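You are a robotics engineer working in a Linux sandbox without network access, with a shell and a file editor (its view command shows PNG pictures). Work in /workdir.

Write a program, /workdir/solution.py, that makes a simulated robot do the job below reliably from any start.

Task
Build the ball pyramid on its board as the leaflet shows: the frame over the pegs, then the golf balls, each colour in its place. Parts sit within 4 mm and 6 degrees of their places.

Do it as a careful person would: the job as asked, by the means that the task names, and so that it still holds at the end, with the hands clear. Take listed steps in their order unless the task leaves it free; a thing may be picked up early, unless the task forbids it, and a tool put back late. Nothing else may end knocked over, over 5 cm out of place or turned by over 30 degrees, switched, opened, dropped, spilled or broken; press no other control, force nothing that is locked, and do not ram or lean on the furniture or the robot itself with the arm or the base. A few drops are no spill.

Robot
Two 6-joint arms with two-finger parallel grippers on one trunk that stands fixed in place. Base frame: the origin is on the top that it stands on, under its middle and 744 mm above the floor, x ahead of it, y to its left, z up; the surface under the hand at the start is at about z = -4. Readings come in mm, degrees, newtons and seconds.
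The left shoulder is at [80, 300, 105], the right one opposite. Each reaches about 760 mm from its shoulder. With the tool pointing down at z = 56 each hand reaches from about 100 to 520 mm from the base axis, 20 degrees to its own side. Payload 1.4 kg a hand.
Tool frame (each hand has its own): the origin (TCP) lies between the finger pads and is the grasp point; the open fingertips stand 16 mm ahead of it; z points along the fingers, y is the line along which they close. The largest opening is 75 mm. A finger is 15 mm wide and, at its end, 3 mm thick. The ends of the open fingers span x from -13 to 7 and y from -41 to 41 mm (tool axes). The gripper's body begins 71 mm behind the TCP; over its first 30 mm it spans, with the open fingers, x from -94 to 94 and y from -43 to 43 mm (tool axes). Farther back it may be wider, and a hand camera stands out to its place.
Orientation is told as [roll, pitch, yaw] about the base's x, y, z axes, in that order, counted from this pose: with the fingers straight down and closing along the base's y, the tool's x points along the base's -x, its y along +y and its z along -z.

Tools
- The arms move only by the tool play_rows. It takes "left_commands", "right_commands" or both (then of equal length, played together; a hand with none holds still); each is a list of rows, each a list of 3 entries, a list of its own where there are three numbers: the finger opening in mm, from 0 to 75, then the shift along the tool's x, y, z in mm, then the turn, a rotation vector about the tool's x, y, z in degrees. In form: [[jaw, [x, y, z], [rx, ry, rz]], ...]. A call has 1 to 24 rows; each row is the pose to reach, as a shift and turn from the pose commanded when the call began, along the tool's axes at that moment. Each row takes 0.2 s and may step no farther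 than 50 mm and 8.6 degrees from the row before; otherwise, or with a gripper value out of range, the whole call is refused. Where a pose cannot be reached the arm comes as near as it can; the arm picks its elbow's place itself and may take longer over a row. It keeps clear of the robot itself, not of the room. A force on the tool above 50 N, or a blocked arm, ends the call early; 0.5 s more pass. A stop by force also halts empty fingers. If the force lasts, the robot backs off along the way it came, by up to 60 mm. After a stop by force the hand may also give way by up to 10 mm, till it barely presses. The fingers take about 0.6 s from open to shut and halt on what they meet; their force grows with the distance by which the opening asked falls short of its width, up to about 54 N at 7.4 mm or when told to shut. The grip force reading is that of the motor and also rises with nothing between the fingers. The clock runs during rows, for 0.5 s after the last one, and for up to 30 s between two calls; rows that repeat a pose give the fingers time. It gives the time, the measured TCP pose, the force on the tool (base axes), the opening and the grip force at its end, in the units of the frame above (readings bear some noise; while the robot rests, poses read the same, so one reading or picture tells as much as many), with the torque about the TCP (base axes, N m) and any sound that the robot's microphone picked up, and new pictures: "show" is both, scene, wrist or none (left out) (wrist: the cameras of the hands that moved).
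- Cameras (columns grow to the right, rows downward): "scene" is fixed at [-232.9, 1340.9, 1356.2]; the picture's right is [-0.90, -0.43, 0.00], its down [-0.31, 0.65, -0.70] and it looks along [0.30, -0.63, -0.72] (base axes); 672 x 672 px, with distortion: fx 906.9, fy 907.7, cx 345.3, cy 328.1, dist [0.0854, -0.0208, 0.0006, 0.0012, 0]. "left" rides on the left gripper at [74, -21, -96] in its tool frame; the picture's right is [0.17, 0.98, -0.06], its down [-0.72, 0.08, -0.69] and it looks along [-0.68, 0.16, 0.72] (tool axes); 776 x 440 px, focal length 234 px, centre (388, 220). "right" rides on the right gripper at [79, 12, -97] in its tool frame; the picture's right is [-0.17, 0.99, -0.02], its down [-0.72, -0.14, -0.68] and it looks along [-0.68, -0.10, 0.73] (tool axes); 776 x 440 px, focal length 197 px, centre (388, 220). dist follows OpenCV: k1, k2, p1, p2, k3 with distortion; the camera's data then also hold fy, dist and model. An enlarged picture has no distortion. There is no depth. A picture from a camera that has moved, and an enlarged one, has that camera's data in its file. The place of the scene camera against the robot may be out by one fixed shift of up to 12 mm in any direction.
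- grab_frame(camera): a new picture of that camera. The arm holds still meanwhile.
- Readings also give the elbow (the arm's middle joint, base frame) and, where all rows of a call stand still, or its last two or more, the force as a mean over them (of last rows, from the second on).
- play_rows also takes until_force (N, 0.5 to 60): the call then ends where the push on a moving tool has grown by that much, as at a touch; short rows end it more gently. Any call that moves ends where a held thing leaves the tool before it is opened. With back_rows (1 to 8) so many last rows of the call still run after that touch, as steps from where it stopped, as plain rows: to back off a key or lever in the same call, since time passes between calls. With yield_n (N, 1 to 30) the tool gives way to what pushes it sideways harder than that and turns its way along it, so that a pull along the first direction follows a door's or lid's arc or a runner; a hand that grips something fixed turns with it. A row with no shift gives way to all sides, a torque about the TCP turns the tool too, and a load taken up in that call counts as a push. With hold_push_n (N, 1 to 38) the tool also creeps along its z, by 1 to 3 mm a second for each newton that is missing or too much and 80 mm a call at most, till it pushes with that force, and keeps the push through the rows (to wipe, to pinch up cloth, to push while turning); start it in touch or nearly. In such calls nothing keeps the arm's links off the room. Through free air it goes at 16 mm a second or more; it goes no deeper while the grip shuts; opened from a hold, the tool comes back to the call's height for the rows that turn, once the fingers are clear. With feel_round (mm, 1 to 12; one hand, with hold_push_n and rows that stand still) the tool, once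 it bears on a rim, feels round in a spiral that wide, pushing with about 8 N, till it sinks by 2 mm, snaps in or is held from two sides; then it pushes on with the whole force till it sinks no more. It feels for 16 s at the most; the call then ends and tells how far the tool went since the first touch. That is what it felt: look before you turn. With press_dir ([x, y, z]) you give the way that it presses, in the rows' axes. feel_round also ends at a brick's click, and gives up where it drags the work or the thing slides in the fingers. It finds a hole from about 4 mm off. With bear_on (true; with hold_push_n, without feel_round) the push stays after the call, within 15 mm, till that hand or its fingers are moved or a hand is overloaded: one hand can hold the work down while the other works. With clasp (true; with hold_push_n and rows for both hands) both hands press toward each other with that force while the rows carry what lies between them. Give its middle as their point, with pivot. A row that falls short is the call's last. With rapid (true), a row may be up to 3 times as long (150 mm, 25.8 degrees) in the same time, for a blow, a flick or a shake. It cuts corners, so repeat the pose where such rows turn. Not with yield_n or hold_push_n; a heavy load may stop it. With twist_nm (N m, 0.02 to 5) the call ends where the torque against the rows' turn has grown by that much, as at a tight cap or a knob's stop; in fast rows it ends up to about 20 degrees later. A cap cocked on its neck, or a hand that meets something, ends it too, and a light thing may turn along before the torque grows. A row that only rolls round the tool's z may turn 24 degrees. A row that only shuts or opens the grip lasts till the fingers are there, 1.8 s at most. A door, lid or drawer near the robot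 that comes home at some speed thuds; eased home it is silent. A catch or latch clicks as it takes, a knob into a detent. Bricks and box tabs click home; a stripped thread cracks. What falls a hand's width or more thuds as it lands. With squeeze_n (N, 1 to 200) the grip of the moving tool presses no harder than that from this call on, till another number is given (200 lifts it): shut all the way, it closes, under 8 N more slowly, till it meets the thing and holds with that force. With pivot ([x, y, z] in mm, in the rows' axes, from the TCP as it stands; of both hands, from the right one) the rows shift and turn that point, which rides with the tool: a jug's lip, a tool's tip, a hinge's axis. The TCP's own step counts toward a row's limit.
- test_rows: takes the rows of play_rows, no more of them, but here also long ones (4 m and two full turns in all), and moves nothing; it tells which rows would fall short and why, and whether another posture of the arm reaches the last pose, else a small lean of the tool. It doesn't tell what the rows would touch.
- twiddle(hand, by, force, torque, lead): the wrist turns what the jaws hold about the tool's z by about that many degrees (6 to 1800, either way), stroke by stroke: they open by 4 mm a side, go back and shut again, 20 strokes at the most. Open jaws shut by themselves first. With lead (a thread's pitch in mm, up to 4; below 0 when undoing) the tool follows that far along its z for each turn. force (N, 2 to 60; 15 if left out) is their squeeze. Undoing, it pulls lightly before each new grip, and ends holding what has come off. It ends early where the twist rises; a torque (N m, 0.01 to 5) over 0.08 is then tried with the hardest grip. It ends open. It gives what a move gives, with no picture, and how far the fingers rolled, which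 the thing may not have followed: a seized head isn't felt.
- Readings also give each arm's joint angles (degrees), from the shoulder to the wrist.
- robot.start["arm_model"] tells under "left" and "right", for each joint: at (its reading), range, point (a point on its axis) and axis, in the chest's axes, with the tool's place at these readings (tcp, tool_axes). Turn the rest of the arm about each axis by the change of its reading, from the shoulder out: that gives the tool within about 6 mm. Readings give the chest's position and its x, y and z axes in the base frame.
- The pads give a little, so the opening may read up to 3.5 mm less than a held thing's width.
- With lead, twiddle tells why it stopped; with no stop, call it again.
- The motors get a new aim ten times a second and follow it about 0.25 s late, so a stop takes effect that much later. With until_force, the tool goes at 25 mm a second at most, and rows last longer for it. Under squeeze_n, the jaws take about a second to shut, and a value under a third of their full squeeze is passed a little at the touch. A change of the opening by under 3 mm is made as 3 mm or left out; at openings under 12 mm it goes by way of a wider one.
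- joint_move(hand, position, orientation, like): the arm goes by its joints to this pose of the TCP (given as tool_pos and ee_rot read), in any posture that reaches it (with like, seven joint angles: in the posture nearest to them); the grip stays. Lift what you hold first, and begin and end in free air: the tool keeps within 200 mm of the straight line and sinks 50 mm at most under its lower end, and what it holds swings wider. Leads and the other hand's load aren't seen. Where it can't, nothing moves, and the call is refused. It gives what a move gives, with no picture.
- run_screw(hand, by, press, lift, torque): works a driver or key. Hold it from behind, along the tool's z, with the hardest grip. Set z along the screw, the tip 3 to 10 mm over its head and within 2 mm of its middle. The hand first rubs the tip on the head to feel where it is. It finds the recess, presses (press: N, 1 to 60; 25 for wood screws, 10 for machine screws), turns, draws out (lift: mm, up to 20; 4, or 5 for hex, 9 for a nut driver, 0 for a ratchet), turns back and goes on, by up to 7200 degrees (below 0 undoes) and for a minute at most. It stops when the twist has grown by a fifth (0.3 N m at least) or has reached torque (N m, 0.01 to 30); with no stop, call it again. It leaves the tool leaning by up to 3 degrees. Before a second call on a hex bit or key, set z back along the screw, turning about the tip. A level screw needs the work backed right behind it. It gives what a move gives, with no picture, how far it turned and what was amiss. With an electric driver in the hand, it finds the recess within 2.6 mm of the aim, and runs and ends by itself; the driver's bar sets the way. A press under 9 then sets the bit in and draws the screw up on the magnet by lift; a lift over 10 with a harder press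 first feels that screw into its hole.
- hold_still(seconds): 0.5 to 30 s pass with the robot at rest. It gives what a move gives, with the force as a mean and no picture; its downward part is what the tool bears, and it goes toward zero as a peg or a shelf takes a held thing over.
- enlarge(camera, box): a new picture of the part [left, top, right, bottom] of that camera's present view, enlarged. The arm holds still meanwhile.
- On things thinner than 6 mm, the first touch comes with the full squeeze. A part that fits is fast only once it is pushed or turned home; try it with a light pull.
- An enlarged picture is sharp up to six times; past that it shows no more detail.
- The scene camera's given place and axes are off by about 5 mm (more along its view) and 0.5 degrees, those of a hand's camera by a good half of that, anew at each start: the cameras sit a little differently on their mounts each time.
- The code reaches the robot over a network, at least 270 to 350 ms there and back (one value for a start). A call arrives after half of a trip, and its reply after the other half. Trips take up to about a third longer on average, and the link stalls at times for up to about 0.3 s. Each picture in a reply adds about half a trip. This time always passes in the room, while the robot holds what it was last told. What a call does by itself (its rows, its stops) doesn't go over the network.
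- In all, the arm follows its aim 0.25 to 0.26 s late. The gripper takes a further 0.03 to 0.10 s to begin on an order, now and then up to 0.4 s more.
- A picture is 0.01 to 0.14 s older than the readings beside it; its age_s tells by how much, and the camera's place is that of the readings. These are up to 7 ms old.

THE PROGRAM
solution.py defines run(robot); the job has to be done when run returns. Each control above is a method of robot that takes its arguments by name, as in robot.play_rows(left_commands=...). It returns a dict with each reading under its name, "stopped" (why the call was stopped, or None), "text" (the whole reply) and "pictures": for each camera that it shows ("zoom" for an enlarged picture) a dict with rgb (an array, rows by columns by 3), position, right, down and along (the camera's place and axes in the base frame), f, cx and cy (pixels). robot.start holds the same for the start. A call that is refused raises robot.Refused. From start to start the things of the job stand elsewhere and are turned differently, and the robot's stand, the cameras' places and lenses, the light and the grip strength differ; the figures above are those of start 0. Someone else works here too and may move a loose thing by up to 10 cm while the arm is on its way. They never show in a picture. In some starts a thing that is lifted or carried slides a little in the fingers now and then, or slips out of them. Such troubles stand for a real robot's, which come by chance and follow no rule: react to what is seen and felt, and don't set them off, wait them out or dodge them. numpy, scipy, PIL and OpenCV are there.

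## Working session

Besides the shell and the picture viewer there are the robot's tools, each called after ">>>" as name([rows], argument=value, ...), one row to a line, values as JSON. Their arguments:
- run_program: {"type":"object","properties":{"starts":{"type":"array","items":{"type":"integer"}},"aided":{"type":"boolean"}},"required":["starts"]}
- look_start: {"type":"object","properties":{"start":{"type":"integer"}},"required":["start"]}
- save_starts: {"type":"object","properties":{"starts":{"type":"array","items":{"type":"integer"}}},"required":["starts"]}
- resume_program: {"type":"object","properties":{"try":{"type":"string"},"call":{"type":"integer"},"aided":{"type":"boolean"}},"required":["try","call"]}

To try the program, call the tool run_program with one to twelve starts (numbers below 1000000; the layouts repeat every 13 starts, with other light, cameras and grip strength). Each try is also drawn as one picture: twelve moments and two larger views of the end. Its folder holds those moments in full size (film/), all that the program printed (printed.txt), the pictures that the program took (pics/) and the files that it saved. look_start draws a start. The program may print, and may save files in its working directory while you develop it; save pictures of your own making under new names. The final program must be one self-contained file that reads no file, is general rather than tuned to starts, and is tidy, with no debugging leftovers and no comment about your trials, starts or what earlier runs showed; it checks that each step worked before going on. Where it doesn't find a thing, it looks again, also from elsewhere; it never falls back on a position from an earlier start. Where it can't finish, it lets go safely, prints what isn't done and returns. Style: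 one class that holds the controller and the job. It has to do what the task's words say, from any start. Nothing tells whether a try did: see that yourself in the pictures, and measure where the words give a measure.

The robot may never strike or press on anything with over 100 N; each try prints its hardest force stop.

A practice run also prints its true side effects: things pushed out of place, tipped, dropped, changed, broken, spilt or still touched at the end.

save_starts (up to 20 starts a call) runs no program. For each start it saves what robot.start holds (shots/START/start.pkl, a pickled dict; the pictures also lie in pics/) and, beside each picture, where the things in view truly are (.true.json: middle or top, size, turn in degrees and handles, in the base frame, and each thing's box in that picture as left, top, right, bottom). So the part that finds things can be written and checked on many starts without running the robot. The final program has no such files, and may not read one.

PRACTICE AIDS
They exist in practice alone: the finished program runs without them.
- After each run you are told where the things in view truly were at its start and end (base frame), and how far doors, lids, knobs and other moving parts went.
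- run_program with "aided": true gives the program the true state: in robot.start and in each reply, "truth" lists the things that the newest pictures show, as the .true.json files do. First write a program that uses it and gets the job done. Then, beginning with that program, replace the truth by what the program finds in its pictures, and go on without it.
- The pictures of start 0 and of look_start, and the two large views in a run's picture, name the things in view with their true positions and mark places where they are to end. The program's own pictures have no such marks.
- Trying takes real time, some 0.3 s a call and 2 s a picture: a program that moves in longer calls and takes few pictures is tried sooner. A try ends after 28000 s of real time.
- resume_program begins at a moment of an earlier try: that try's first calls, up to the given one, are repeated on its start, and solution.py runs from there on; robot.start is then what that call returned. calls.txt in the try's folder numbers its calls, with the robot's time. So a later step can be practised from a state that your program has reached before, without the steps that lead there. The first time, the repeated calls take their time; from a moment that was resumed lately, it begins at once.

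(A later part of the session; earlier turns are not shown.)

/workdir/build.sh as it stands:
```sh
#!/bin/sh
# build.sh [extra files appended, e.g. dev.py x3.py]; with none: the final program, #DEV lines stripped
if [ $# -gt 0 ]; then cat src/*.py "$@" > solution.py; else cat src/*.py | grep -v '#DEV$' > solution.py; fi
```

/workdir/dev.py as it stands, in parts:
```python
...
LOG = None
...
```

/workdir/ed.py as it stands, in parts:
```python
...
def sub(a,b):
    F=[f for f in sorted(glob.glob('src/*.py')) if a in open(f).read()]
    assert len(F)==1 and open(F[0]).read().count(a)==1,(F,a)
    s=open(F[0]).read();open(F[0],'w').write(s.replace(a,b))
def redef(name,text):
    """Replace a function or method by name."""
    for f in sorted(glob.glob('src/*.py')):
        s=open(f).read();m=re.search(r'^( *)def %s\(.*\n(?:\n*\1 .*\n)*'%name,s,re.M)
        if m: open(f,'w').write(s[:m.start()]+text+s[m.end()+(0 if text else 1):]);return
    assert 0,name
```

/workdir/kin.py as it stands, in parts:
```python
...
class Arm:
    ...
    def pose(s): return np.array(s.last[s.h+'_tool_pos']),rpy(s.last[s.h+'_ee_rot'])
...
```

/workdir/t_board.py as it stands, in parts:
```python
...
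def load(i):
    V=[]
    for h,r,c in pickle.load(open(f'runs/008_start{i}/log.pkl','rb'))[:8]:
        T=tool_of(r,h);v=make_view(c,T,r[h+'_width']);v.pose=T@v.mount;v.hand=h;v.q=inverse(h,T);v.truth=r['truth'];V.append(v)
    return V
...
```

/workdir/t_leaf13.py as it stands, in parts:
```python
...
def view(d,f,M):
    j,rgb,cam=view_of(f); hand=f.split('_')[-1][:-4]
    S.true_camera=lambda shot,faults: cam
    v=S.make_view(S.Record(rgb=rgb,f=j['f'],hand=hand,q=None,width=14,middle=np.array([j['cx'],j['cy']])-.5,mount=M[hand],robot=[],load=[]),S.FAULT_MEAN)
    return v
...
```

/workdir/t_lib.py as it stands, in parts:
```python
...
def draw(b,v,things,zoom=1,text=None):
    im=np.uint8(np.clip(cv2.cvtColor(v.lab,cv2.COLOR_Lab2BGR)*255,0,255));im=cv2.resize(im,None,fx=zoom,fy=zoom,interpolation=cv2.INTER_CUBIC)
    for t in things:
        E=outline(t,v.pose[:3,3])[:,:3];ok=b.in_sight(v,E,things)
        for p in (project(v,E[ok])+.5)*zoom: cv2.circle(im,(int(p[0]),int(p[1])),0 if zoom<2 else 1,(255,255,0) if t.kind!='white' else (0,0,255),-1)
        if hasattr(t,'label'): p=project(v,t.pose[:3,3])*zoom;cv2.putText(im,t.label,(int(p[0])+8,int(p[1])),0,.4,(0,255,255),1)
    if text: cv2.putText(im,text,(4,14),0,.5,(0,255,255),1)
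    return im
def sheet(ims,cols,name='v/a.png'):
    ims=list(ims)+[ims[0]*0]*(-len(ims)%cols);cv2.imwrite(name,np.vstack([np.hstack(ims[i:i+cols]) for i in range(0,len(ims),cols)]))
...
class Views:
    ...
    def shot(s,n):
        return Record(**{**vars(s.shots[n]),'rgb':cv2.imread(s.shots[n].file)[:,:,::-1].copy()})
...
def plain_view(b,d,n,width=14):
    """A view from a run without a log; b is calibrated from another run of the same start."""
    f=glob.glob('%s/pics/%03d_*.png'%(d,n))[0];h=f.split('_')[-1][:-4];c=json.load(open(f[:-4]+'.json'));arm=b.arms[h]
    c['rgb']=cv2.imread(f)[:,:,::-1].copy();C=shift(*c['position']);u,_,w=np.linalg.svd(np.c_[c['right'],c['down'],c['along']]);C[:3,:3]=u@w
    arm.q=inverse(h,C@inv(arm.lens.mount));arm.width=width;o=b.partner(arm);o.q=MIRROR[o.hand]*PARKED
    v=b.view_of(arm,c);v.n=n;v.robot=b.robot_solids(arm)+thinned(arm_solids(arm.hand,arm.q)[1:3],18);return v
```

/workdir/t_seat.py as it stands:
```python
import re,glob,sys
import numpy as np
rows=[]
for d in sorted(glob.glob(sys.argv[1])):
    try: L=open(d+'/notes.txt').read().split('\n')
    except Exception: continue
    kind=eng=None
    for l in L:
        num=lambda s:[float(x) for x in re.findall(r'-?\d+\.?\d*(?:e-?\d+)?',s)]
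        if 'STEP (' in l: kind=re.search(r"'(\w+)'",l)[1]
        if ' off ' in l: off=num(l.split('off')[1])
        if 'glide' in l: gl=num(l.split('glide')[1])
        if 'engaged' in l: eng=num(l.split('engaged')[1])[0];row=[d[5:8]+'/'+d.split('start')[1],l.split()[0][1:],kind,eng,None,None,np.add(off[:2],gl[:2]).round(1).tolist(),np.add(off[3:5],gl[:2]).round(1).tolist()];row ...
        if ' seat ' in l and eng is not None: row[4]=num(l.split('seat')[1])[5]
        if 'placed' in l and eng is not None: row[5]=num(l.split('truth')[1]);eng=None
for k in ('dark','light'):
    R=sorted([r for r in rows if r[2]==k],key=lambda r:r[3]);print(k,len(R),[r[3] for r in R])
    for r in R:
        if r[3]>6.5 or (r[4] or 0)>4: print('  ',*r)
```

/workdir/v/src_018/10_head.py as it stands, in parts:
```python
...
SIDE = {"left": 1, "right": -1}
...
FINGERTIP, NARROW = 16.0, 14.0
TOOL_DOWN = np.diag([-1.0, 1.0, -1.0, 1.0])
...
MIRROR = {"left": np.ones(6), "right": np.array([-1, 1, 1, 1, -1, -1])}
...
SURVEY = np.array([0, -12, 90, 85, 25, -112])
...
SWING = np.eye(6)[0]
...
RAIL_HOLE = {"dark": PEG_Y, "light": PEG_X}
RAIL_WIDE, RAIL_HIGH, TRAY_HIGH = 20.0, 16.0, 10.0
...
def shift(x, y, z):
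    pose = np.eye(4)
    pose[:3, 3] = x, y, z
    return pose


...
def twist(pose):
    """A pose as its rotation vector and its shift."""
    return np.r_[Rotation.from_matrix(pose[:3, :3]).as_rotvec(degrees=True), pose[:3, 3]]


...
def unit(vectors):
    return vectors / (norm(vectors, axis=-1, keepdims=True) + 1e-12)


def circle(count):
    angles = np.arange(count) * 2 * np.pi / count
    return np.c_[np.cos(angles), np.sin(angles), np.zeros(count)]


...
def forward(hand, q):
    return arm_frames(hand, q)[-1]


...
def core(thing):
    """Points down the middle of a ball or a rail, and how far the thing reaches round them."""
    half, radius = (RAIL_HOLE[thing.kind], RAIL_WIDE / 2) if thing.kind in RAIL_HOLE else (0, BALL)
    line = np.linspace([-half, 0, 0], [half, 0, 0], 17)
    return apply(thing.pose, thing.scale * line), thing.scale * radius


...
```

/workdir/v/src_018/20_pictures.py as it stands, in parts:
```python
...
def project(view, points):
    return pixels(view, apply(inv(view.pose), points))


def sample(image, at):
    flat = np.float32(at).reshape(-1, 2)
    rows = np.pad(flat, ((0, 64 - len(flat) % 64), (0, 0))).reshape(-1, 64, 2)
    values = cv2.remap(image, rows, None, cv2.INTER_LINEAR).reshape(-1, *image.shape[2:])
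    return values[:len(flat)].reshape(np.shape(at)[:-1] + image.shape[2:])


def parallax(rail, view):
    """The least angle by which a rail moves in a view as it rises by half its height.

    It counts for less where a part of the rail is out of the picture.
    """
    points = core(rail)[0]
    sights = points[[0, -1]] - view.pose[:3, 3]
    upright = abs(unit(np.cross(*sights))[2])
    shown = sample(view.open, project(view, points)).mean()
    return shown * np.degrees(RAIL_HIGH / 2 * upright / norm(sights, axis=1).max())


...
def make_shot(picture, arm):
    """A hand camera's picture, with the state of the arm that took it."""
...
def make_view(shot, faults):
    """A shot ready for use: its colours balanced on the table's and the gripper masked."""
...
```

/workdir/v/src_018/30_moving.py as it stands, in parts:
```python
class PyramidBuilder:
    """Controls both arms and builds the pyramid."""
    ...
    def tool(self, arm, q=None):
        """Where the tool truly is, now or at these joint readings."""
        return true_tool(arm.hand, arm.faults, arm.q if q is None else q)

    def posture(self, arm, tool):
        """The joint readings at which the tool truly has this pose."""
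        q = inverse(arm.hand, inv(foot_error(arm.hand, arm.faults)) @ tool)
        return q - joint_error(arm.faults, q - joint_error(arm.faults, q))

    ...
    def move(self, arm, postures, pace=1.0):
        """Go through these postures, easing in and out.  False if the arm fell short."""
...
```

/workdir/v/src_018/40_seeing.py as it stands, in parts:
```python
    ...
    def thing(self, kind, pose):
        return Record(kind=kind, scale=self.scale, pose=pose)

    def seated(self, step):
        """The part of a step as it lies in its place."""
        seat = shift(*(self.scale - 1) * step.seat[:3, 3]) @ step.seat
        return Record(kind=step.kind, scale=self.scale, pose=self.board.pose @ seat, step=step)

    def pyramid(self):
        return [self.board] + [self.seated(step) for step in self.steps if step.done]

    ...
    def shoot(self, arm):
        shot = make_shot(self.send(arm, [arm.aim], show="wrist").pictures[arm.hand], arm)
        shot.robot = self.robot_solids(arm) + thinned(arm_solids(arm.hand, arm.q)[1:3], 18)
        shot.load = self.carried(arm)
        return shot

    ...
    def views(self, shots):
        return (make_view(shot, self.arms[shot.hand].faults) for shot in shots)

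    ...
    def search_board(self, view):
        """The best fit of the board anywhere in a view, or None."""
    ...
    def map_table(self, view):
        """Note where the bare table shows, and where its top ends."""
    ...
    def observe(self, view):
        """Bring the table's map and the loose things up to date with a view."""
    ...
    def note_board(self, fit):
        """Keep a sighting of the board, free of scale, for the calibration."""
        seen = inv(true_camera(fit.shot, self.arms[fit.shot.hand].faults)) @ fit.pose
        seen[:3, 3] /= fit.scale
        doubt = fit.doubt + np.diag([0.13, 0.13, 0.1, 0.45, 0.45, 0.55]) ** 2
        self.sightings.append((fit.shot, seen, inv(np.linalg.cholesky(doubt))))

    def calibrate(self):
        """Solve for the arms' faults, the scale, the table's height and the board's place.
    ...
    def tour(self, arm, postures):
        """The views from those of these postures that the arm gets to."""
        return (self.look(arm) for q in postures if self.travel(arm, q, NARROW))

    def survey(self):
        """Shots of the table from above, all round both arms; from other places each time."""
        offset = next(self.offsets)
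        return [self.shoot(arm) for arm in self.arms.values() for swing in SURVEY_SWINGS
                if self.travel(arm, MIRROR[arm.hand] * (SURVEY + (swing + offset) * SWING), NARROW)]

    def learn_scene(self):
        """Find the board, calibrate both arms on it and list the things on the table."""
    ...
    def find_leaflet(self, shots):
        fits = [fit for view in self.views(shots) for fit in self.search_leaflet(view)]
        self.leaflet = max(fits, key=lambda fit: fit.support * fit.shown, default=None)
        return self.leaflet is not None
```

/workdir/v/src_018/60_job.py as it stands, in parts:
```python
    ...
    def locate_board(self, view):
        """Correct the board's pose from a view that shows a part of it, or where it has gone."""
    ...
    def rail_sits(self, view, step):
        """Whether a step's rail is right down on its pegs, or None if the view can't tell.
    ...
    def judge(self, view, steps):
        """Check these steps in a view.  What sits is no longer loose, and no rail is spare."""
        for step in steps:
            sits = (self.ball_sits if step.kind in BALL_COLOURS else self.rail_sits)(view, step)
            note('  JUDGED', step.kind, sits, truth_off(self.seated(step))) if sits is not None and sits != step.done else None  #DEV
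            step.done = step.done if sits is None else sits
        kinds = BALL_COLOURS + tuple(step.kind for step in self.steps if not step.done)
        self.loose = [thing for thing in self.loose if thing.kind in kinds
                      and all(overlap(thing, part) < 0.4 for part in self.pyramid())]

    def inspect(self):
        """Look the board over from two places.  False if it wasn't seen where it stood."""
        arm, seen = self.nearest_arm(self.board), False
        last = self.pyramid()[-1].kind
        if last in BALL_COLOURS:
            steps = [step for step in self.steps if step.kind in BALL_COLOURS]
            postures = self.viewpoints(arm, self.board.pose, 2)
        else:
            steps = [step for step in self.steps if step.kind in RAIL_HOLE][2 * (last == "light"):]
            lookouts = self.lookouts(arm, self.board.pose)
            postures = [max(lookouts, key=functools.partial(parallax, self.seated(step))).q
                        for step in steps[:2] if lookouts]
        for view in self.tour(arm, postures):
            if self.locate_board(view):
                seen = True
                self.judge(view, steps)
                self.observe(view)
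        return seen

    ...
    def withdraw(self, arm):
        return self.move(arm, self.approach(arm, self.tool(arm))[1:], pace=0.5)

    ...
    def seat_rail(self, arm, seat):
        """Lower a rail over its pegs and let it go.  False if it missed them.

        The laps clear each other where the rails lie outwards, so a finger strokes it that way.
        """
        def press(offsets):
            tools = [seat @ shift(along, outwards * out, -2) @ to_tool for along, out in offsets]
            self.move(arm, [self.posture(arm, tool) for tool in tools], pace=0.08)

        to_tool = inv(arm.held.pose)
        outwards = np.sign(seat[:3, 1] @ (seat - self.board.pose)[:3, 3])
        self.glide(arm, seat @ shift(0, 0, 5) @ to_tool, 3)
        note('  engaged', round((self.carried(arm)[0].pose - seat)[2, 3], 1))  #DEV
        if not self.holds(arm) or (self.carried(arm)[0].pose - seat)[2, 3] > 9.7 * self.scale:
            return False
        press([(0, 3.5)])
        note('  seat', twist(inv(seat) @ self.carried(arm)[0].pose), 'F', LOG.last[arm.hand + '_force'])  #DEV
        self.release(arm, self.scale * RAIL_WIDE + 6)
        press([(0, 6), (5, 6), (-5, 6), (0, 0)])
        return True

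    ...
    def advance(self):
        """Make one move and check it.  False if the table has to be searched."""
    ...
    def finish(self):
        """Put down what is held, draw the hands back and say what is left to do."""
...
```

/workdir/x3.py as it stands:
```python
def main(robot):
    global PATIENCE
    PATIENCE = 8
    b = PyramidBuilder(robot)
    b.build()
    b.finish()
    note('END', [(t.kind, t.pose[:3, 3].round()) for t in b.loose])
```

View /workdir/v/a.png

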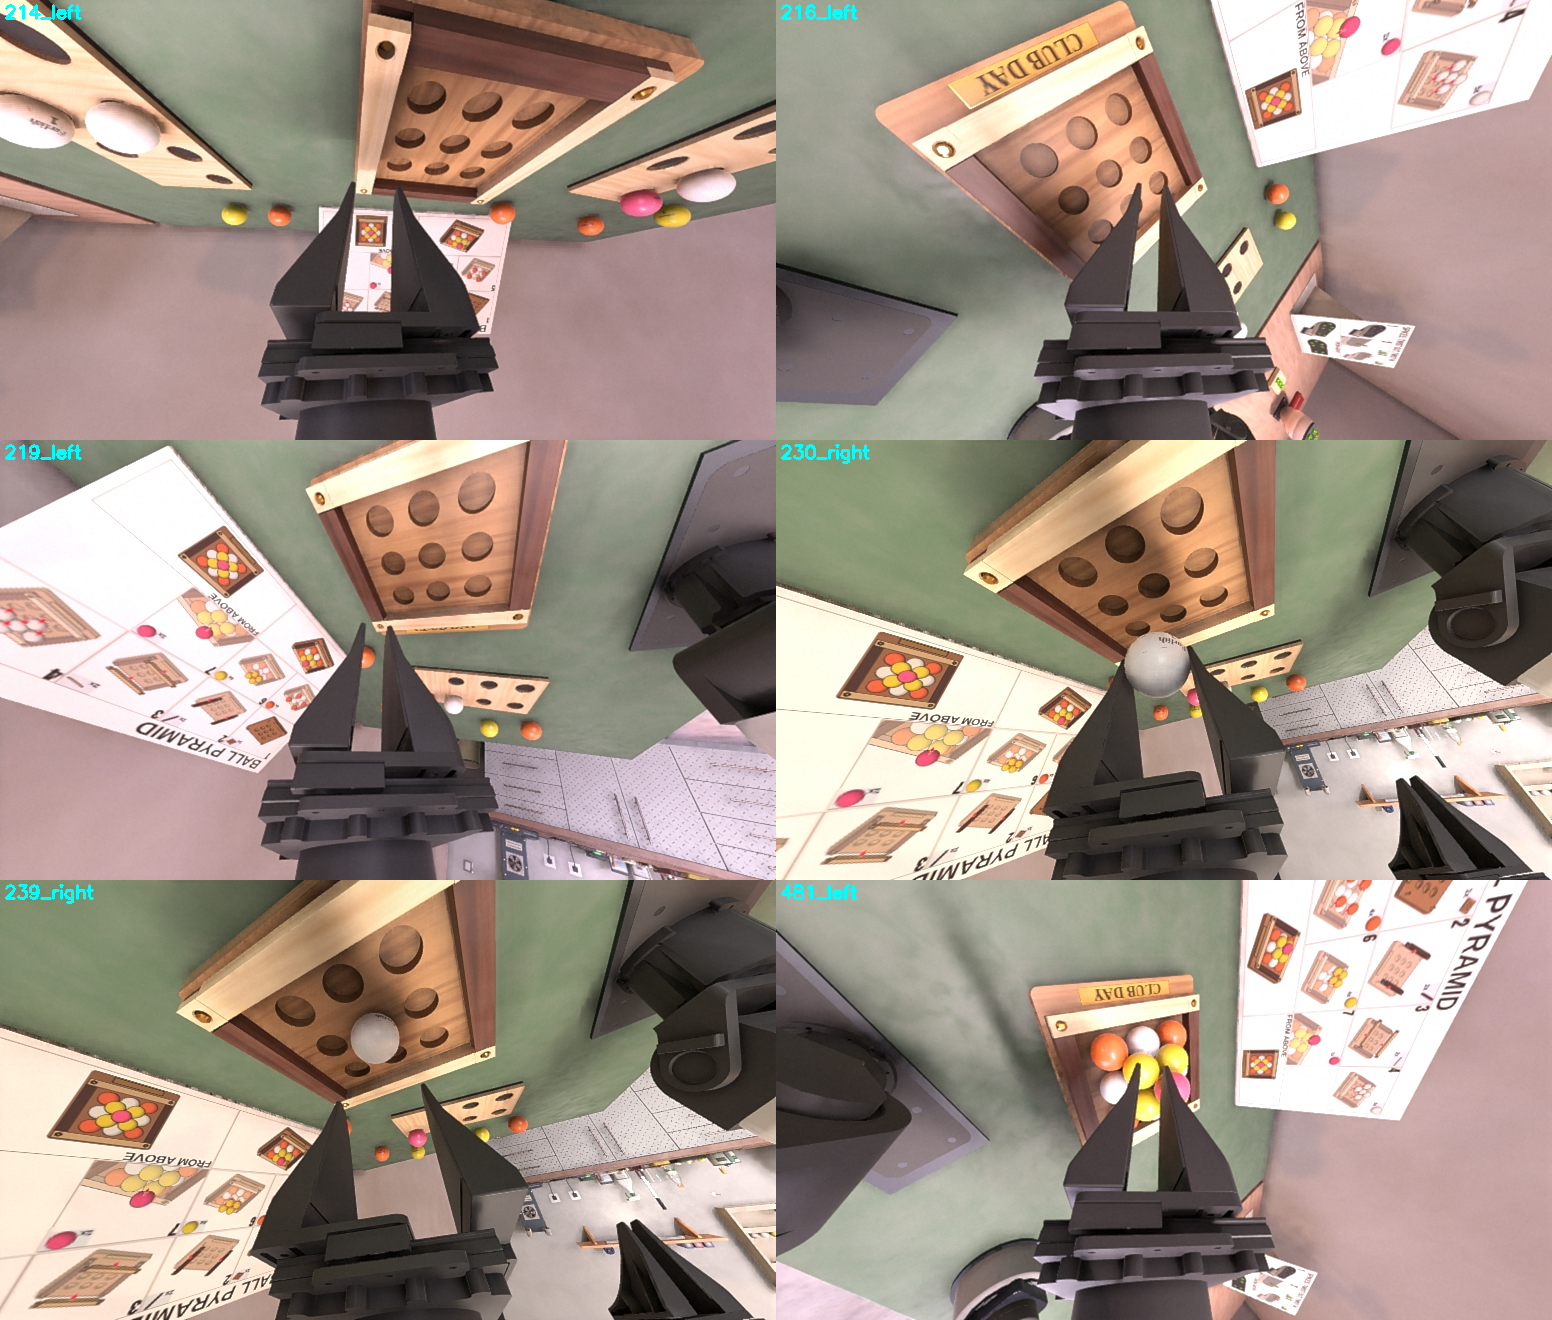

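```bash
cd /workdir && cat >> t_lib.py <<'EOF'
def load_plain(d):
    """Builder calibrated from the pictures of a run without a log; returns it and the picture numbers."""
    import os
    start={'pictures':{}}
    for h in SIDE:
        f=sorted(glob.glob(f'{d}/pics/*_{h}.png'));Ms=[]
        def cam(f):
            c=json.load(open(f[:-3]+'json'));C=shift(*c['position']);u,_,w=np.linalg.svd(np.c_[c['right'],c['down'],c['along']]);C[:3,:3]=u@w;return c,C
        c,C0=cam(f[0]);c['rgb']=cv2.imread(f[0])[:,:,::-1].copy()
        st=d.split('start')[1]
        if os.path.exists(f'shots/{st}/start.pkl'):
            start=pickle.load(open(f'shots/{st}/start.pkl','rb'));break
        M=inv(forward(h,MIRROR[h]*(SURVEY-12*SWING)))@cam(f[3])[1];T=C0@inv(M)@TOOL_DOWN
        start['pictures'][h]=c;start[h+'_tool_pos']=T[:3,3];start[h+'_ee_rot']=Rotation.from_matrix(T[:3,:3]).as_euler('xyz',True);start[h+'_width']=75
    b=PyramidBuilder(Record(start=start))
    N=sorted(int(f.split('/')[-1][:3]) for f in glob.glob(d+'/pics/*.png') if '/000_' not in f);f=d+'/cal.pkl'
    if not os.path.exists(f):
        b.board=b.thing('board',np.eye(4));F=list(filter(None,(b.search_board(plain_view(b,d,n)) for n in N[:22])))
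        b.board=max(F,key=lambda x:(x.support-.8)*x.shown)
        for x in F:
            if norm(twist(inv(b.board.pose)@x.pose)*[5,5,5,1,1,1])<120:b.note_board(x)
        print('misfit',b.calibrate());pickle.dump((b.scale,b.table,b.board.pose,{h:a.faults for h,a in b.arms.items()}),open(f,'wb'))
    b.scale,b.table,P,F=pickle.load(open(f,'rb'));b.board=b.thing('board',P)
    for h in F:b.arms[h].faults=F[h]
    return b,N
EOF
cat > t_hang.py <<'EOF'
exec(open('t_lib.py').read())
def note(*a): print(*a)
d='runs/021_start2041';b,N=load_plain(d);print(b.scale,b.table,twist(b.board.pose))
for s in b.steps[:4]: s.done=True
ims=[]
for n,w in ((214,26),(216,14),(219,14),(230,42),(239,50)):
    v=plain_view(b,d,n,w);print(n,b.locate_board(v))
    for s in b.steps[2:4]: print(b.rail_sits(v,s));b.loose=[]
    ims.append(draw(b,v,b.pyramid(),2)[:500,400:1200])
sheet(ims[:4],2)
EOF
grep -n . runs/021_start2041/calls.txt | sed -n '183,200p' | tr '\n' ';'
```

```text
183:183 539.5 s play_rows;184:184 544.8 s play_rows;185:185 547.3 s play_rows;186:186 548.4 s play_rows;187:187 551.3 s play_rows;188:188 552.4 s play_rows;189:189 554.4 s play_rows;190:190 556.1 s play_rows;191:191 558.1 s play_rows;192:192 562.7 s play_rows;193:193 563.8 s play_rows;194:194 566.5 s play_rows;195:195 568.0 s play_rows;196:196 569.4 s play_rows;197:197 570.5 s play_rows;198:198 572.7 s play_rows;199:199 574.4 s play_rows;200:200 576.6 s play_rows;
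```

>>> save_starts(starts=[2041])

```text
shots/2041: start.pkl, pics/000_scene.true.json, pics/000_right.true.json, pics/000_left.true.json
```

```bash
cd /workdir && time ./py t_hang.py
```

```text
misfit [0.51 1.02 0.63 1.56 1.27 0.58 1.51 0.48 1.06 1.   0.39 0.68 0.36 0.58 0.42 0.87]
1.0032229678390676 -3.890619729448943 [  0.     0.   169.02 294.95 178.21  17.68]
  board [-0.02 -0.04 -0.16  0.06  0.78  0.29] sup 0.83 901
214 True
None
  rail light par 1.10 167 [0.92 0.33 0.32 0.4  0.34 0.2  0.36 0.26 0.38] None
True
  board [ 0.06  0.07  0.23 -0.   -1.02  0.86] sup 0.94 694
216 True
None
None
  board [-0.05 -0.01 -0.02 -0.32  0.22 -1.17] sup 0.90 799
219 True
None
  rail light par 0.81 155 [0.95 0.44 0.35 0.5  0.43 0.39 0.45 0.41 0.37] None
True
  board [-0.    0.02 -0.18  2.21 -0.69  0.87] sup 0.79 763
230 True
  rail light par 0.54 128 [0.87 0.99 0.52 0.32 0.23 0.29 0.27 0.25 0.17] None
False
  rail light par 1.22 140 [0.64 0.14 0.16 0.41 0.17 0.12 0.29 0.18 0.16] None
False
  board [-0.01 -0.   -0.27 -2.06  0.69  0.13] sup 0.87 765
239 True
  rail light par 0.51 125 [0.86 0.97 0.55 0.57 0.2  0.32 0.17 0.21 0.16] None
False
  rail light par 1.22 142 [0.95 0.32 0.28 0.47 0.34 0.22 0.43 0.29 0.26] None
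True
real	0m21.450s
user	0m22.125s
sys	0m0.269s
```

```bash
cd /workdir && python3 - <<'EOF'
import glob,numpy as np
t=np.array([0]+[float(l.split()[1]) for l in open('runs/021_start2041/calls.txt')])
N=sorted(int(f.split('/')[-1][:3]) for f in glob.glob('runs/021_start2041/pics/*.png') if '/000_' not in f)
L=[i+1 for i,x in enumerate(np.diff(t)) if x<1.31]
print(len(N),len(L)); print([(n,l) for n,l in zip(N,L) if 145<n<235]); print([(n,l) for n,l in zip(N[::-1],L[::-1]) if 145<n<235][::-1])
print([(i,round(t[i]-t[i-1],1)) for i in range(160,195)])
EOF
./py t_seat.py 'runs/01[3-8]*' | cut -c1-260 | tail -45; cat ed.py
```

```text
136 136
[(150, 121), (152, 123), (154, 125), (159, 129), (161, 131), (165, 134), (167, 136), (170, 138), (172, 140), (177, 145), (185, 152), (188, 154), (190, 156), (192, 158), (197, 163), (200, 165), (205, 170), (207, 172), (214, 178), (216, 180), (219, 183), (223, 186), (225, 188), (230, 193), (234, 197)]
[(150, 121), (152, 123), (154, 125), (159, 129), (161, 131), (165, 134), (167, 136), (170, 138), (172, 140), (177, 145), (185, 152), (188, 154), (190, 156), (192, 158), (197, 163), (200, 165), (205, 170), (207, 172), (214, 178), (216, 180), (219, 183), (223, 186), (225, 188), (230, 193), (234, 197)]
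[(160, np.float64(1.7)), (161, np.float64(2.0)), (162, np.float64(3.6)), (163, np.float64(1.0)), (164, np.float64(4.7)), (165, np.float64(1.0)), (166, np.float64(2.0)), (167, np.float64(1.6)), (168, np.float64(1.5)), (169, np.float64(1.5)), (170, np.float64(1.1)), (171, np.float64(3.9)), (172, np.float64(1.1)), (173, np.float64(3.7)), (174, np.float64(1.8)), (175, np.float64(2.1)), (176, np.float64(2.9)), (177, np.float64(2.0)), (178, np.float64(1.1)), (179, np.float64(9.1)), (180, np.float64(1.1)), (181, np.float64(5.0)), (182, np.float64(4.1)), (183, np.float64(1.1)), (184, np.float64(5.3)), (185, np.float64(2.5)), (186, np.float64(1.1)), (187, np.float64(2.9)), (188, np.float64(1.1)), (189, np.float64(2.0)), (190, np.float64(1.7)), (191, np.float64(2.0)), (192, np.float64(4.6)), (193, np.float64(1.1)), (194, np.float64(2.7))]
   014/55 131 light 7.2 5.68 [0.5, 1.3, 0.2] [-0.4, 1.4] [-0.5, 1.5]
   014/62 116 light 7.2 6.69 [0.6, 1.9, 4.5] [0.6, 1.0] [0.9, 1.0]
   018/84 113 light 7.2 6.86 [-0.9, -0.5, 0.0] [0.1, -0.8] [0.1, -1.2]
   014/52 125 light 7.3 -0.54 [0.4, 0.6, 0.8] [-1.7, -0.7] [-1.6, -0.5]
   018/102 106 light 7.3 0.52 [0.3, -1.9, -1.3] [1.1, 1.0] [2.0, 1.1]
   014/52 144 light 7.4 7.33 [-0.5, 0.0, 0.6] [2.2, -1.3] [2.2, -1.5]
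   013/45 122 light 7.5 0.98 [-0.7, 0.8, -0.7] [-1.1, 0.5] [-1.0, 0.2]
   015/69 107 light 7.5 7.29 [0.9, -3.5, -2.0] [-0.5, -1.3] [-0.6, -1.3]
   017/78 130 light 7.5 6.94 [0.1, -0.2, -1.1] [1.4, 0.2] [1.5, 0.6]
   013/51 126 light 7.6 6.12 [0.4, -1.3, 0.7] [0.2, -1.2] [-0.2, -1.3]
   014/54 175 light 7.6 1.82 [0.8, 3.0, -1.5] [0.4, -2.0] [0.7, -2.0]
   014/57 127 light 7.6 7.1 [-0.3, -1.0, -0.3] [0.0, -1.5] [0.3, -1.6]
   014/54 156 light 7.7 5.2 [0.6, 1.2, -0.6] [1.3, 0.0] [-0.1, 0.1]
   014/53 332 light 7.8 5.82 [-1.1, -0.7, -0.1] [-0.9, -1.8] [-1.8, -1.9]
   018/82 107 light 7.8 3.84 [1.2, -3.0, -1.9] [-0.8, -2.2] [-1.1, -2.2]
   015/63 124 light 7.9 3.57 [0.1, -2.1, -0.2] [-0.2, 1.4] [-0.2, 1.4]
   013/39 163 light 8.0 0.62 [-0.6, 0.2, -1.4] [-0.2, 0.8] [-0.0, 1.5]
   013/41 179 light 8.1 6.63 [0.1, 0.9, -1.9] [-2.1, -0.8] [-1.6, -0.8]
   014/62 133 light 8.1 5.08 [-0.5, 2.8, 0.2] [-0.5, -0.9] [0.1, -0.8]
   013/39 114 light 8.3 1.53 [-0.3, -0.3, -0.6] [1.3, -1.0] [1.2, -1.5]
   013/43 123 light 8.3 5.61 [0.7, -2.4, -1.0] [-0.1, -0.2] [-0.0, -0.2]
   014/53 159 light 8.4 7.7 [-1.0, -1.0, 0.8] [-0.2, 1.6] [-0.4, 1.5]
   013/51 109 light 8.5 -0.57 [0.4, -0.8, 0.6] [1.2, 0.6] [1.9, 0.6]
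   013/46 147 light 8.8 -0.32 [-0.4, -1.5, 1.2] [-1.3, -0.6] [-1.0, -0.6]
   014/62 155 light 8.9 8.21 [0.2, 1.6, 0.0] [1.7, -0.4] [2.3, -0.3]
   013/43 105 light 9.1 -0.08 [0.3, -1.2, -0.8] [-0.5, 1.9] [-0.2, 1.9]
   018/81 130 light 9.2 8.17 [-0.1, 1.8, -0.9] [-0.9, -1.0] [-0.6, -1.0]
   013/50 114 light 10.0 0.19 [-0.2, -0.8, -1.8] [0.2, 0.4] [-0.3, 0.4]
   013/44 208 light 10.1 0.63 [-1.2, -1.6, -0.8] [1.9, -0.5] [2.4, -0.6]
   015/59 154 light 10.5 6.16 [-1.0, -4.5, 0.6] [-0.6, -0.7] [0.2, -0.7]
   017/75 104 light 11.2 11.05 [-6.0, 2.0, 3.3] [0.9, -1.6] [0.7, -1.6]
   018/80 139 light 11.3 None None [1.5, 0.3] [0.9, 0.3]
   018/80 128 light 11.4 None None [0.7, -1.0] [0.9, -1.1]
   015/63 105 light 11.8 10.64 [0.5, -2.7, -1.1] [-0.9, -2.6] [-1.3, -2.6]
   018/80 144 light 11.8 None None [0.8, 1.3] [0.3, 1.3]
   018/80 149 light 12.3 None [-2.5, 2.8, 81.9] [0.1, -0.9] [0.5, -0.9]
   014/54 153 light 13.0 None None [2.9, -3.9] [2.0, -3.8]
   013/41 150 light 13.4 None [1.4, 3.4, 87.2] [1.5, 3.2] [2.0, 3.2]
   013/41 103 light 13.7 None [1.9, -3.3, 87.6] [2.4, -4.6] [3.3, -4.7]
   013/44 177 light 13.9 None [0.2, 1.7, 88.4] [1.0, 1.8] [0.8, 1.9]
   018/80 133 light 13.9 None None [-0.4, -1.2] [-1.1, -1.2]
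   018/80 123 light 14.1 None None [-2.4, -0.9] [-2.4, -0.9]
   018/84 130 light 14.1 None None [-2.0, -0.1] [-2.0, -0.6]
   014/56 218 light 14.2 None None [-2.1, -3.7] [-1.5, -3.7]
   013/44 287 light 22.7 None [-6.2, -17.4, 79.2] [-0.1, -0.2] [0.4, -0.3]
import re,glob
def sub(a,b):
    F=[f for f in sorted(glob.glob('src/*.py')) if a in open(f).read()]
    assert len(F)==1 and open(F[0]).read().count(a)==1,(F,a)
    s=open(F[0]).read();open(F[0],'w').write(s.replace(a,b))
def redef(name,text):
    """Replace a function or method by name."""
    for f in sorted(glob.glob('src/*.py')):
        s=open(f).read();m=re.search(r'^( *)def %s\(.*\n(?:\n*\1 .*\n)*'%name,s,re.M)
        if m: open(f,'w').write(s[:m.start()]+text+s[m.end()+(0 if text else 1):]);return
    assert 0,name
```

```bash
cd /workdir && cat > x6.py <<'EOF'
STROKE = [(0, 6, -2), (5, 6, -2), (-5, 6, -2), (0, 0, -2)]
def main(robot):
    b = PyramidBuilder(robot)
    b.scale, b.table, P, F = CAL
    for h in F: b.arms[h].faults = np.array(F[h])
    arm = b.arms['left']; T = b.tool(arm); R = np.array(P)[:3, :3]
    def rails(): return [(t['centre'], t.get('tilt')) for t in LOG.last.get('truth') or [] if 'light' in t['name'] or 'board' in t['name']]
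    print('width', arm.width, 'lean', T[:3, 2], rails())
    b.move(arm, [b.posture(arm, shift(*R @ np.subtract(o, (0, 3.5, -2))) @ T) for o in STROKE], pace=0.08)
    b.withdraw(arm); b.shoot(arm); print(rails())
EOF
python3 - <<'EOF'
import pickle
s,t,P,F=pickle.load(open('runs/021_start2041/cal.pkl','rb'))
open('v/cal2041.py','w').write('CAL = %r\n'%((float(s),float(t),P.tolist(),{h:f.tolist() for h,f in F.items()}),))
EOF
./build.sh dev.py v/cal2041.py x6.py
```

```text
(no output)
```

>>> resume_program(try="021_start2041", call=175, aided=true)

```text
start 2041: the program ran to its end; ended at 513 s after 0 calls; force stops 0; side effects: the hand isn't clear of bp cross; picture: runs/023_start2041/film.png
truly, at the start (base frame, mm): pyramid board middle [297.0, 189.0, 16.0], turned 169.0 degrees; dark rail middle [469.0, 142.0, 4.0], turned -84.0 degrees; light rail middle [345.0, 0.0, 4.0], turned 1.0 degrees; dark rail middle [311.0, -52.0, 4.0], turned 170.0 degrees; light rail middle [292.0, 371.0, 4.0], turned 160.0 degrees; orange golf ball middle [566.0, 547.0, 17.0], turned -34.0 degrees; white golf ball middle [179.0, -296.0, 17.0], turned -164.0 degrees; orange golf ball middle [494.0, 323.0, 17.0], turned 51.0 degrees; white golf ball middle [250.0, -288.0, 17.0], turned -90.0 degrees; white golf ball middle [368.0, 518.0, 22.0], turned 167.0 degrees; white golf ball middle [260.0, -199.0, 22.0], turned -177.0 degrees; orange golf ball middle [227.0, 660.0, 17.0], turned 69.0 degrees; white golf ball middle [268.0, -124.0, 22.0], turned -33.0 degrees; orange golf ball middle [520.0, -112.0, 17.0], turned 112.0 degrees; yellow golf ball middle [500.0, 639.0, 17.0], turned -20.0 degrees; yellow golf ball middle [133.0, -62.0, 17.0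], turned 30.0 degrees
truly, at the end (base frame, mm): pyramid board middle [296.0, 189.0, 16.0], turned 169.0 degrees; dark rail middle [206.0, 195.0, 25.0], turned 79.0 degrees; light rail middle [278.0, 96.0, 30.0], turned -11.0 degrees; dark rail middle [383.0, 161.0, 25.0], turned 79.0 degrees; light rail middle [310.0, 260.0, 26.0], turned 169.0 degrees; orange golf ball middle [566.0, 547.0, 17.0], turned -34.0 degrees; white golf ball middle [179.0, -296.0, 17.0], turned -164.0 degrees; orange golf ball middle [494.0, 323.0, 17.0], turned 51.0 degrees; white golf ball middle [250.0, -288.0, 17.0], turned -90.0 degrees; white golf ball middle [368.0, 518.0, 22.0], turned 167.0 degrees; orange golf ball middle [227.0, 660.0, 17.0], turned 69.0 degrees; orange golf ball middle [520.0, -112.0, 17.0], turned 112.0 degrees; yellow golf ball middle [500.0, 639.0, 17.0], turned -20.0 degrees; yellow golf ball middle [133.0, -62.0, 17.0], turned 30.0 degrees; yellow golf ball middle [318.0, 662.0, 17.0], turned 162.0 degrees; yellow golf ball middle [516.0, -203.0, 17.0], turned -10.0 degrees
Traceback (most recent call last):
  File "solution.py", line 1696, in run
    main(LOG)
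    ~~~~^^^^^
  File "solution.py", line 1715, in main
    b = PyramidBuilder(robot)
  File "solution.py", line 650, in __init__
    arm.lens = make_view(make_shot(robot.start["pictures"][hand], arm), arm.faults)
                                   ~~~~~~~~~~~~~~~~~~~~~~~^^^^^^
KeyError: 'left'
```

```bash
cd /workdir && cat >> dev.py <<'EOF'
def resumed(robot):
    """A builder for a resumed try, whose start holds no pictures."""
    robot.start = dict(robot.start, pictures={h: robot.grab_frame(camera=h)['pictures'][h] for h in SIDE})
    return PyramidBuilder(robot)
EOF
sed -i 's/b = PyramidBuilder(robot)/b = resumed(robot)/' x6.py; ./build.sh dev.py v/cal2041.py x6.py
```

```text
(no output)
```

>>> resume_program(try="021_start2041", call=175, aided=true)

```text
start 2041: the program ran to its end; ended at 521 s after 5 calls; force stops 0; side effects: none; picture: runs/024_start2041/film.png
truly, at the start (base frame, mm): pyramid board middle [297.0, 189.0, 16.0], turned 169.0 degrees; dark rail middle [469.0, 142.0, 4.0], turned -84.0 degrees; light rail middle [345.0, 0.0, 4.0], turned 1.0 degrees; dark rail middle [311.0, -52.0, 4.0], turned 170.0 degrees; light rail middle [292.0, 371.0, 4.0], turned 160.0 degrees; orange golf ball middle [566.0, 547.0, 17.0], turned -34.0 degrees; white golf ball middle [179.0, -296.0, 17.0], turned -164.0 degrees; orange golf ball middle [494.0, 323.0, 17.0], turned 51.0 degrees; white golf ball middle [250.0, -288.0, 17.0], turned -90.0 degrees; white golf ball middle [368.0, 518.0, 22.0], turned 167.0 degrees; white golf ball middle [260.0, -199.0, 22.0], turned -177.0 degrees; orange golf ball middle [227.0, 660.0, 17.0], turned 69.0 degrees; white golf ball middle [268.0, -124.0, 22.0], turned -33.0 degrees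; orange golf ball middle [520.0, -112.0, 17.0], turned 112.0 degrees; yellow golf ball middle [500.0, 639.0, 17.0], turned -20.0 degrees; yellow golf ball middle [133.0, -62.0, 17.0], turned 30.0 degrees
truly, at the end (base frame, mm): pyramid board middle [296.0, 189.0, 16.0], turned 169.0 degrees; dark rail middle [206.0, 195.0, 25.0], turned 79.0 degrees; light rail middle [278.0, 96.0, 30.0], turned -11.0 degrees; dark rail middle [383.0, 161.0, 25.0], turned 79.0 degrees; light rail middle [310.0, 260.0, 26.0], turned 169.0 degrees; orange golf ball middle [566.0, 547.0, 17.0], turned -34.0 degrees; white golf ball middle [179.0, -296.0, 17.0], turned -164.0 degrees; orange golf ball middle [494.0, 323.0, 17.0], turned 51.0 degrees; white golf ball middle [250.0, -288.0, 17.0], turned -90.0 degrees; white golf ball middle [368.0, 518.0, 22.0], turned 167.0 degrees; white golf ball middle [260.0, -199.0, 22.0], turned -177.0 degrees; orange golf ball middle [227.0, 660.0, 17.0], turned 69.0 degrees; white golf ball middle [268.0, -124.0, 22.0], turned -33.0 degrees; orange golf ball middle [520.0, -112.0, 17.0], turned 112.0 degrees; yellow golf ball middle [500.0, 639.0, 17.0], turned -20.0 degrees; yellow golf ball middle [133.0, -62.0, 17.0], turned 30.0 degrees
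width 25.7 lean [ 0.46 -0.09 -0.88] [([296.0, 189.0, 16.0], 0), ([278.0, 96.0, 30.0], 3), ([310.0, 260.0, 26.0], 0)]
[([296.0, 189.0, 16.0], 0), ([278.0, 96.0, 30.0], 3), ([310.0, 260.0, 26.0], 0)]
```

```bash
cd /workdir && cat > x6.py <<'EOF'
STROKE = [(0, 6, -2), (0, 8, -2), (7, 8, -2), (-7, 8, -2), (0, 0, -2), (0,0,5), (0,8,5), (7,8,2), (-7,8,-2), (0,0,-2)]
def main(robot):
    b = resumed(robot)
    b.scale, b.table, P, F = CAL
    for h in F: b.arms[h].faults = np.array(F[h])
    arm = b.arms['left']; T = b.tool(arm); R = np.array(P)[:3, :3]
    def rails(): return [(t['centre'], t.get('tilt')) for t in LOG.last.get('truth') or [] if 'light' in t['name'] or 'board' in t['name']][:2]
    print('tcp on board', (inv(P) @ T)[:3, 3])
    for o in STROKE:
        b.move(arm, [b.posture(arm, shift(*R @ np.subtract(o, (0, 3.5, -2))) @ T)], pace=0.08)
        b.shoot(arm); print(o, R.T @ (b.tool(arm) - T)[:3, 3] + (0, 3.5, -2), arm.width, rails())
    b.withdraw(arm)
EOF
./build.sh dev.py v/cal2041.py x6.py
```

```text
(no output)
```

>>> resume_program(try="021_start2041", call=175, aided=true)

```text
start 2041: the program ran to its end; ended at 548 s after 23 calls; force stops 0; side effects: none; picture: runs/025_start2041/film.png
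truly, at the start (base frame, mm): pyramid board middle [297.0, 189.0, 16.0], turned 169.0 degrees; dark rail middle [469.0, 142.0, 4.0], turned -84.0 degrees; light rail middle [345.0, 0.0, 4.0], turned 1.0 degrees; dark rail middle [311.0, -52.0, 4.0], turned 170.0 degrees; light rail middle [292.0, 371.0, 4.0], turned 160.0 degrees; orange golf ball middle [566.0, 547.0, 17.0], turned -34.0 degrees; white golf ball middle [179.0, -296.0, 17.0], turned -164.0 degrees; orange golf ball middle [494.0, 323.0, 17.0], turned 51.0 degrees; white golf ball middle [250.0, -288.0, 17.0], turned -90.0 degrees; white golf ball middle [368.0, 518.0, 22.0], turned 167.0 degrees; white golf ball middle [260.0, -199.0, 22.0], turned -177.0 degrees; orange golf ball middle [227.0, 660.0, 17.0], turned 69.0 degrees; white golf ball middle [268.0, -124.0, 22.0], turned -33.0 degrees; orange golf ball middle [520.0, -112.0, 17.0], turned 112.0 degrees; yellow golf ball middle [500.0, 639.0, 17.0], turned -20.0 degrees; yellow golf ball middle [133.0, -62.0, 17.0], turned 30.0 degrees
truly, at the end (base frame, mm): pyramid board middle [296.0, 189.0, 16.0], turned 169.0 degrees; dark rail middle [206.0, 195.0, 25.0], turned 79.0 degrees; light rail middle [279.0, 96.0, 26.0], turned -11.0 degrees; dark rail middle [383.0, 161.0, 25.0], turned 79.0 degrees; light rail middle [310.0, 260.0, 26.0], turned 169.0 degrees; orange golf ball middle [566.0, 547.0, 17.0], turned -34.0 degrees; white golf ball middle [179.0, -296.0, 17.0], turned -164.0 degrees; orange golf ball middle [494.0, 323.0, 17.0], turned 51.0 degrees; white golf ball middle [250.0, -288.0, 17.0], turned -90.0 degrees; white golf ball middle [368.0, 518.0, 22.0], turned 167.0 degrees; orange golf ball middle [227.0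, 660.0, 17.0], turned 69.0 degrees; white golf ball middle [268.0, -124.0, 22.0], turned -33.0 degrees; orange golf ball middle [520.0, -112.0, 17.0], turned 112.0 degrees; yellow golf ball middle [500.0, 639.0, 17.0], turned -20.0 degrees; yellow golf ball middle [133.0, -62.0, 17.0], turned 30.0 degrees; yellow golf ball middle [318.0, 662.0, 17.0], turned 162.0 degrees
tcp on board [26.66 83.45 27.2 ]
(0, 6, -2) [-0.27  7.24 -7.03] 25.7 [([296.0, 189.0, 16.0], 0), ([278.0, 96.0, 30.0], 3)]
(0, 8, -2) [ 0.42  7.74 -8.64] 25.7 [([296.0, 189.0, 16.0], 0), ([278.0, 96.0, 30.0], 3)]
(7, 8, -2) [ 3.89  8.58 -8.76] 25.7 [([296.0, 189.0, 16.0], 0), ([278.0, 96.0, 30.0], 3)]
(-7, 8, -2) [ -2.36   7.25 -10.93] 25.7 [([296.0, 189.0, 16.0], 0), ([279.0, 96.0, 26.0], 0)]
(0, 0, -2) [ 0.47  4.12 -8.67] 25.7 [([296.0, 189.0, 16.0], 0), ([279.0, 96.0, 26.0], 0)]
(0, 0, 5) [ 2.02  2.42 -5.02] 25.7 [([296.0, 189.0, 16.0], 0), ([279.0, 96.0, 26.0], 0)]
(0, 8, 5) [ 0.75  7.75 -3.84] 25.7 [([296.0, 189.0, 16.0], 0), ([279.0, 96.0, 26.0], 0)]
(7, 8, 2) [ 5.53  7.62 -4.66] 25.7 [([296.0, 189.0, 16.0], 0), ([278.0, 96.0, 26.0], 0)]
(-7, 8, -2) [ -2.36   7.5  -11.33] 25.7 [([296.0, 189.0, 16.0], 0), ([279.0, 96.0, 26.0], 0)]
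(0, 0, -2) [ 0.43  3.45 -9.33] 25.7 [([296.0, 189.0, 16.0], 0), ([279.0, 96.0, 26.0], 0)]
```

```bash
cd /workdir && cat > e12.py <<'EOF'
from ed import *
sub("press([(0, 6), (5, 6), (-5, 6), (0, 0)])","press([(0, 8), (10, 8), (-10, 8), (0, 0)])")
sub('''            arm.lens = make_view(make_shot(robot.start["pictures"][hand], arm), arm.faults)
''','''            shot = make_shot(robot.start["pictures"][hand], arm)
            shot.width = NARROW
            arm.lens = make_view(shot, arm.faults)
''')
redef('parallax','''def parallax(rail, view):
    """The least angle by which an end of a rail moves in a view as it rises by half its height.

    It counts for less where an end is at the rim of the picture, or out of it.
    """
    ends = core(rail)[0][[0, -1]]
    sights = ends - view.pose[:3, 3]
    upright = abs(unit(np.cross(*sights))[2])
    shown = sample(view.open, project(view, ends[:, None] + RAIL_WIDE * circle(12))).mean(1).min()
    return shown * np.degrees(RAIL_HIGH / 2 * upright / norm(sights, axis=1).max())
''')
sub('''            step.done = step.done if sits is None else sits
''','''            step.judged = sits is not None
            step.done = sits if step.judged else step.done
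''')
sub('''    def inspect(self):
        """Look the board over from two places.  False if it wasn't seen where it stood."""
''','''    def side_postures(self, arm, steps):
        """For each step's rail the lookouts that show its height best, until it has been judged."""
        lookouts = self.lookouts(arm, self.board.pose)
        for step in steps:
            step.judged = False
            lookouts.sort(key=functools.partial(parallax, self.seated(step)), reverse=True)
            yield from (lookout.q for lookout in lookouts[:4] if not step.judged)

    def inspect(self):
        """Look the board over from several places.  False if it wasn't seen where it stood."""
''')
sub('''            lookouts = self.lookouts(arm, self.board.pose)
            postures = [max(lookouts, key=functools.partial(parallax, self.seated(step))).q
                        for step in steps[:2] if lookouts]
''','''            postures = self.side_postures(arm, steps[:2])
''')
EOF
./py e12.py; cat > x7.py <<'EOF'
def main(robot):
    """From a hanging rail: many lookouts for the check, then the recovery."""
    b = resumed(robot)
    for s in b.steps[:4]: s.done = True
    print('learn', b.learn_scene())
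    arm = b.arms['left']
    L = b.lookouts(arm, b.board.pose); L.sort(key=functools.partial(parallax, b.seated(b.steps[2])), reverse=True)
    keep = list(b.loose)
    for l in L[:6] + L[8:40:4]:
        for v in b.tour(arm, [l.q]):
            ok = b.locate_board(v)
            print('%.2f %.2f' % (parallax(b.seated(b.steps[2]), l), parallax(b.seated(b.steps[2]), v)), ok, [b.rail_sits(v, s) for s in b.steps[2:4]]); b.loose = list(keep)
    print('inspect', b.inspect(), [s.done for s in b.steps[:4]], [(t.kind, t.pose[:3, 3]) for t in b.loose if t.kind in RAIL_HOLE])
    for n in range(3):
        if all(s.done for s in b.steps[:4]): break
        print('advance', b.advance(), [s.done for s in b.steps[:4]])
    b.finish()
EOF
./build.sh dev.py x7.py
```

```text
(no output)
```

>>> resume_program(try="021_start2041", call=178, aided=true)

```text
start 2041: the program ran to its end; ended at 521 s after 2 calls; force stops 0; side effects: none; picture: runs/026_start2041/film.png
truly, at the start (base frame, mm): pyramid board middle [297.0, 189.0, 16.0], turned 169.0 degrees; dark rail middle [469.0, 142.0, 4.0], turned -84.0 degrees; light rail middle [345.0, 0.0, 4.0], turned 1.0 degrees; dark rail middle [311.0, -52.0, 4.0], turned 170.0 degrees; light rail middle [292.0, 371.0, 4.0], turned 160.0 degrees; orange golf ball middle [566.0, 547.0, 17.0], turned -34.0 degrees; white golf ball middle [179.0, -296.0, 17.0], turned -164.0 degrees; orange golf ball middle [494.0, 323.0, 17.0], turned 51.0 degrees; white golf ball middle [250.0, -288.0, 17.0], turned -90.0 degrees; white golf ball middle [368.0, 518.0, 22.0], turned 167.0 degrees; white golf ball middle [260.0, -199.0, 22.0], turned -177.0 degrees; orange golf ball middle [227.0, 660.0, 17.0], turned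 69.0 degrees; white golf ball middle [268.0, -124.0, 22.0], turned -33.0 degrees; orange golf ball middle [520.0, -112.0, 17.0], turned 112.0 degrees; yellow golf ball middle [500.0, 639.0, 17.0], turned -20.0 degrees; yellow golf ball middle [133.0, -62.0, 17.0], turned 30.0 degrees
truly, at the end (base frame, mm): pyramid board middle [296.0, 189.0, 16.0], turned 169.0 degrees; dark rail middle [206.0, 195.0, 25.0], turned 79.0 degrees; light rail middle [278.0, 96.0, 30.0], turned -11.0 degrees; dark rail middle [383.0, 161.0, 25.0], turned 79.0 degrees; light rail middle [310.0, 260.0, 26.0], turned 169.0 degrees; orange golf ball middle [566.0, 547.0, 17.0], turned -34.0 degrees; white golf ball middle [179.0, -296.0, 17.0], turned -164.0 degrees; orange golf ball middle [494.0, 323.0, 17.0], turned 51.0 degrees; white golf ball middle [250.0, -288.0, 17.0], turned -90.0 degrees; white golf ball middle [368.0, 518.0, 22.0], turned 167.0 degrees; white golf ball middle [260.0, -199.0, 22.0], turned -177.0 degrees; orange golf ball middle [227.0, 660.0, 17.0], turned 69.0 degrees; white golf ball middle [268.0, -124.0, 22.0], turned -33.0 degrees; orange golf ball middle [520.0, -112.0, 17.0], turned 112.0 degrees; yellow golf ball middle [500.0, 639.0, 17.0], turned -20.0 degrees; yellow golf ball middle [133.0, -62.0, 17.0], turned 30.0 degrees
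  File "solution.py", line 1158, in route
    solids, ends = self.obstacles(arm), (arm.aim, goal)
                   ~~~~~~~~~~~~~~^^^^^
  File "solution.py", line 1126, in obstacles
    return (solids_of(without(self.scene(), but)) + mast_solids()
                              ~~~~~~~~~~^^
  File "solution.py", line 751, in scene
    return [thing for thing in self.pyramid() + [self.leaflet] + self.loose if thing]
                               ~~~~~~~~~~~~^^
  File "solution.py", line 745, in pyramid
    return [self.board] + [self.seated(step) for step in self.steps if step.done]
                           ~~~~~~~~~~~^^^^^^
  File "solution.py", line 742, in seated
    return Record(kind=step.kind, scale=self.scale, pose=self.board.pose @ seat, step=step)
                                                         ^^^^^^^^^^^^^^^
AttributeError: 'NoneType' object has no attribute 'pose'
```

```bash
cd /workdir && python3 - <<'EOF'
s=open('x7.py').read()
s=s.replace("""    print('learn', b.learn_scene())
""","""    b.scale, b.table, P, F = CAL
    for h in F: b.arms[h].faults = np.array(F[h])
    b.board = b.thing('board', np.array(P))
    shots = b.survey(); print('leaflet', b.find_leaflet(shots))
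    for v in b.views(shots): b.map_table(v)
    for v in b.views(shots): b.observe(v)
""")
open('x7.py','w').write(s)
EOF
./build.sh dev.py v/cal2041.py x7.py
```

```text
(no output)
```

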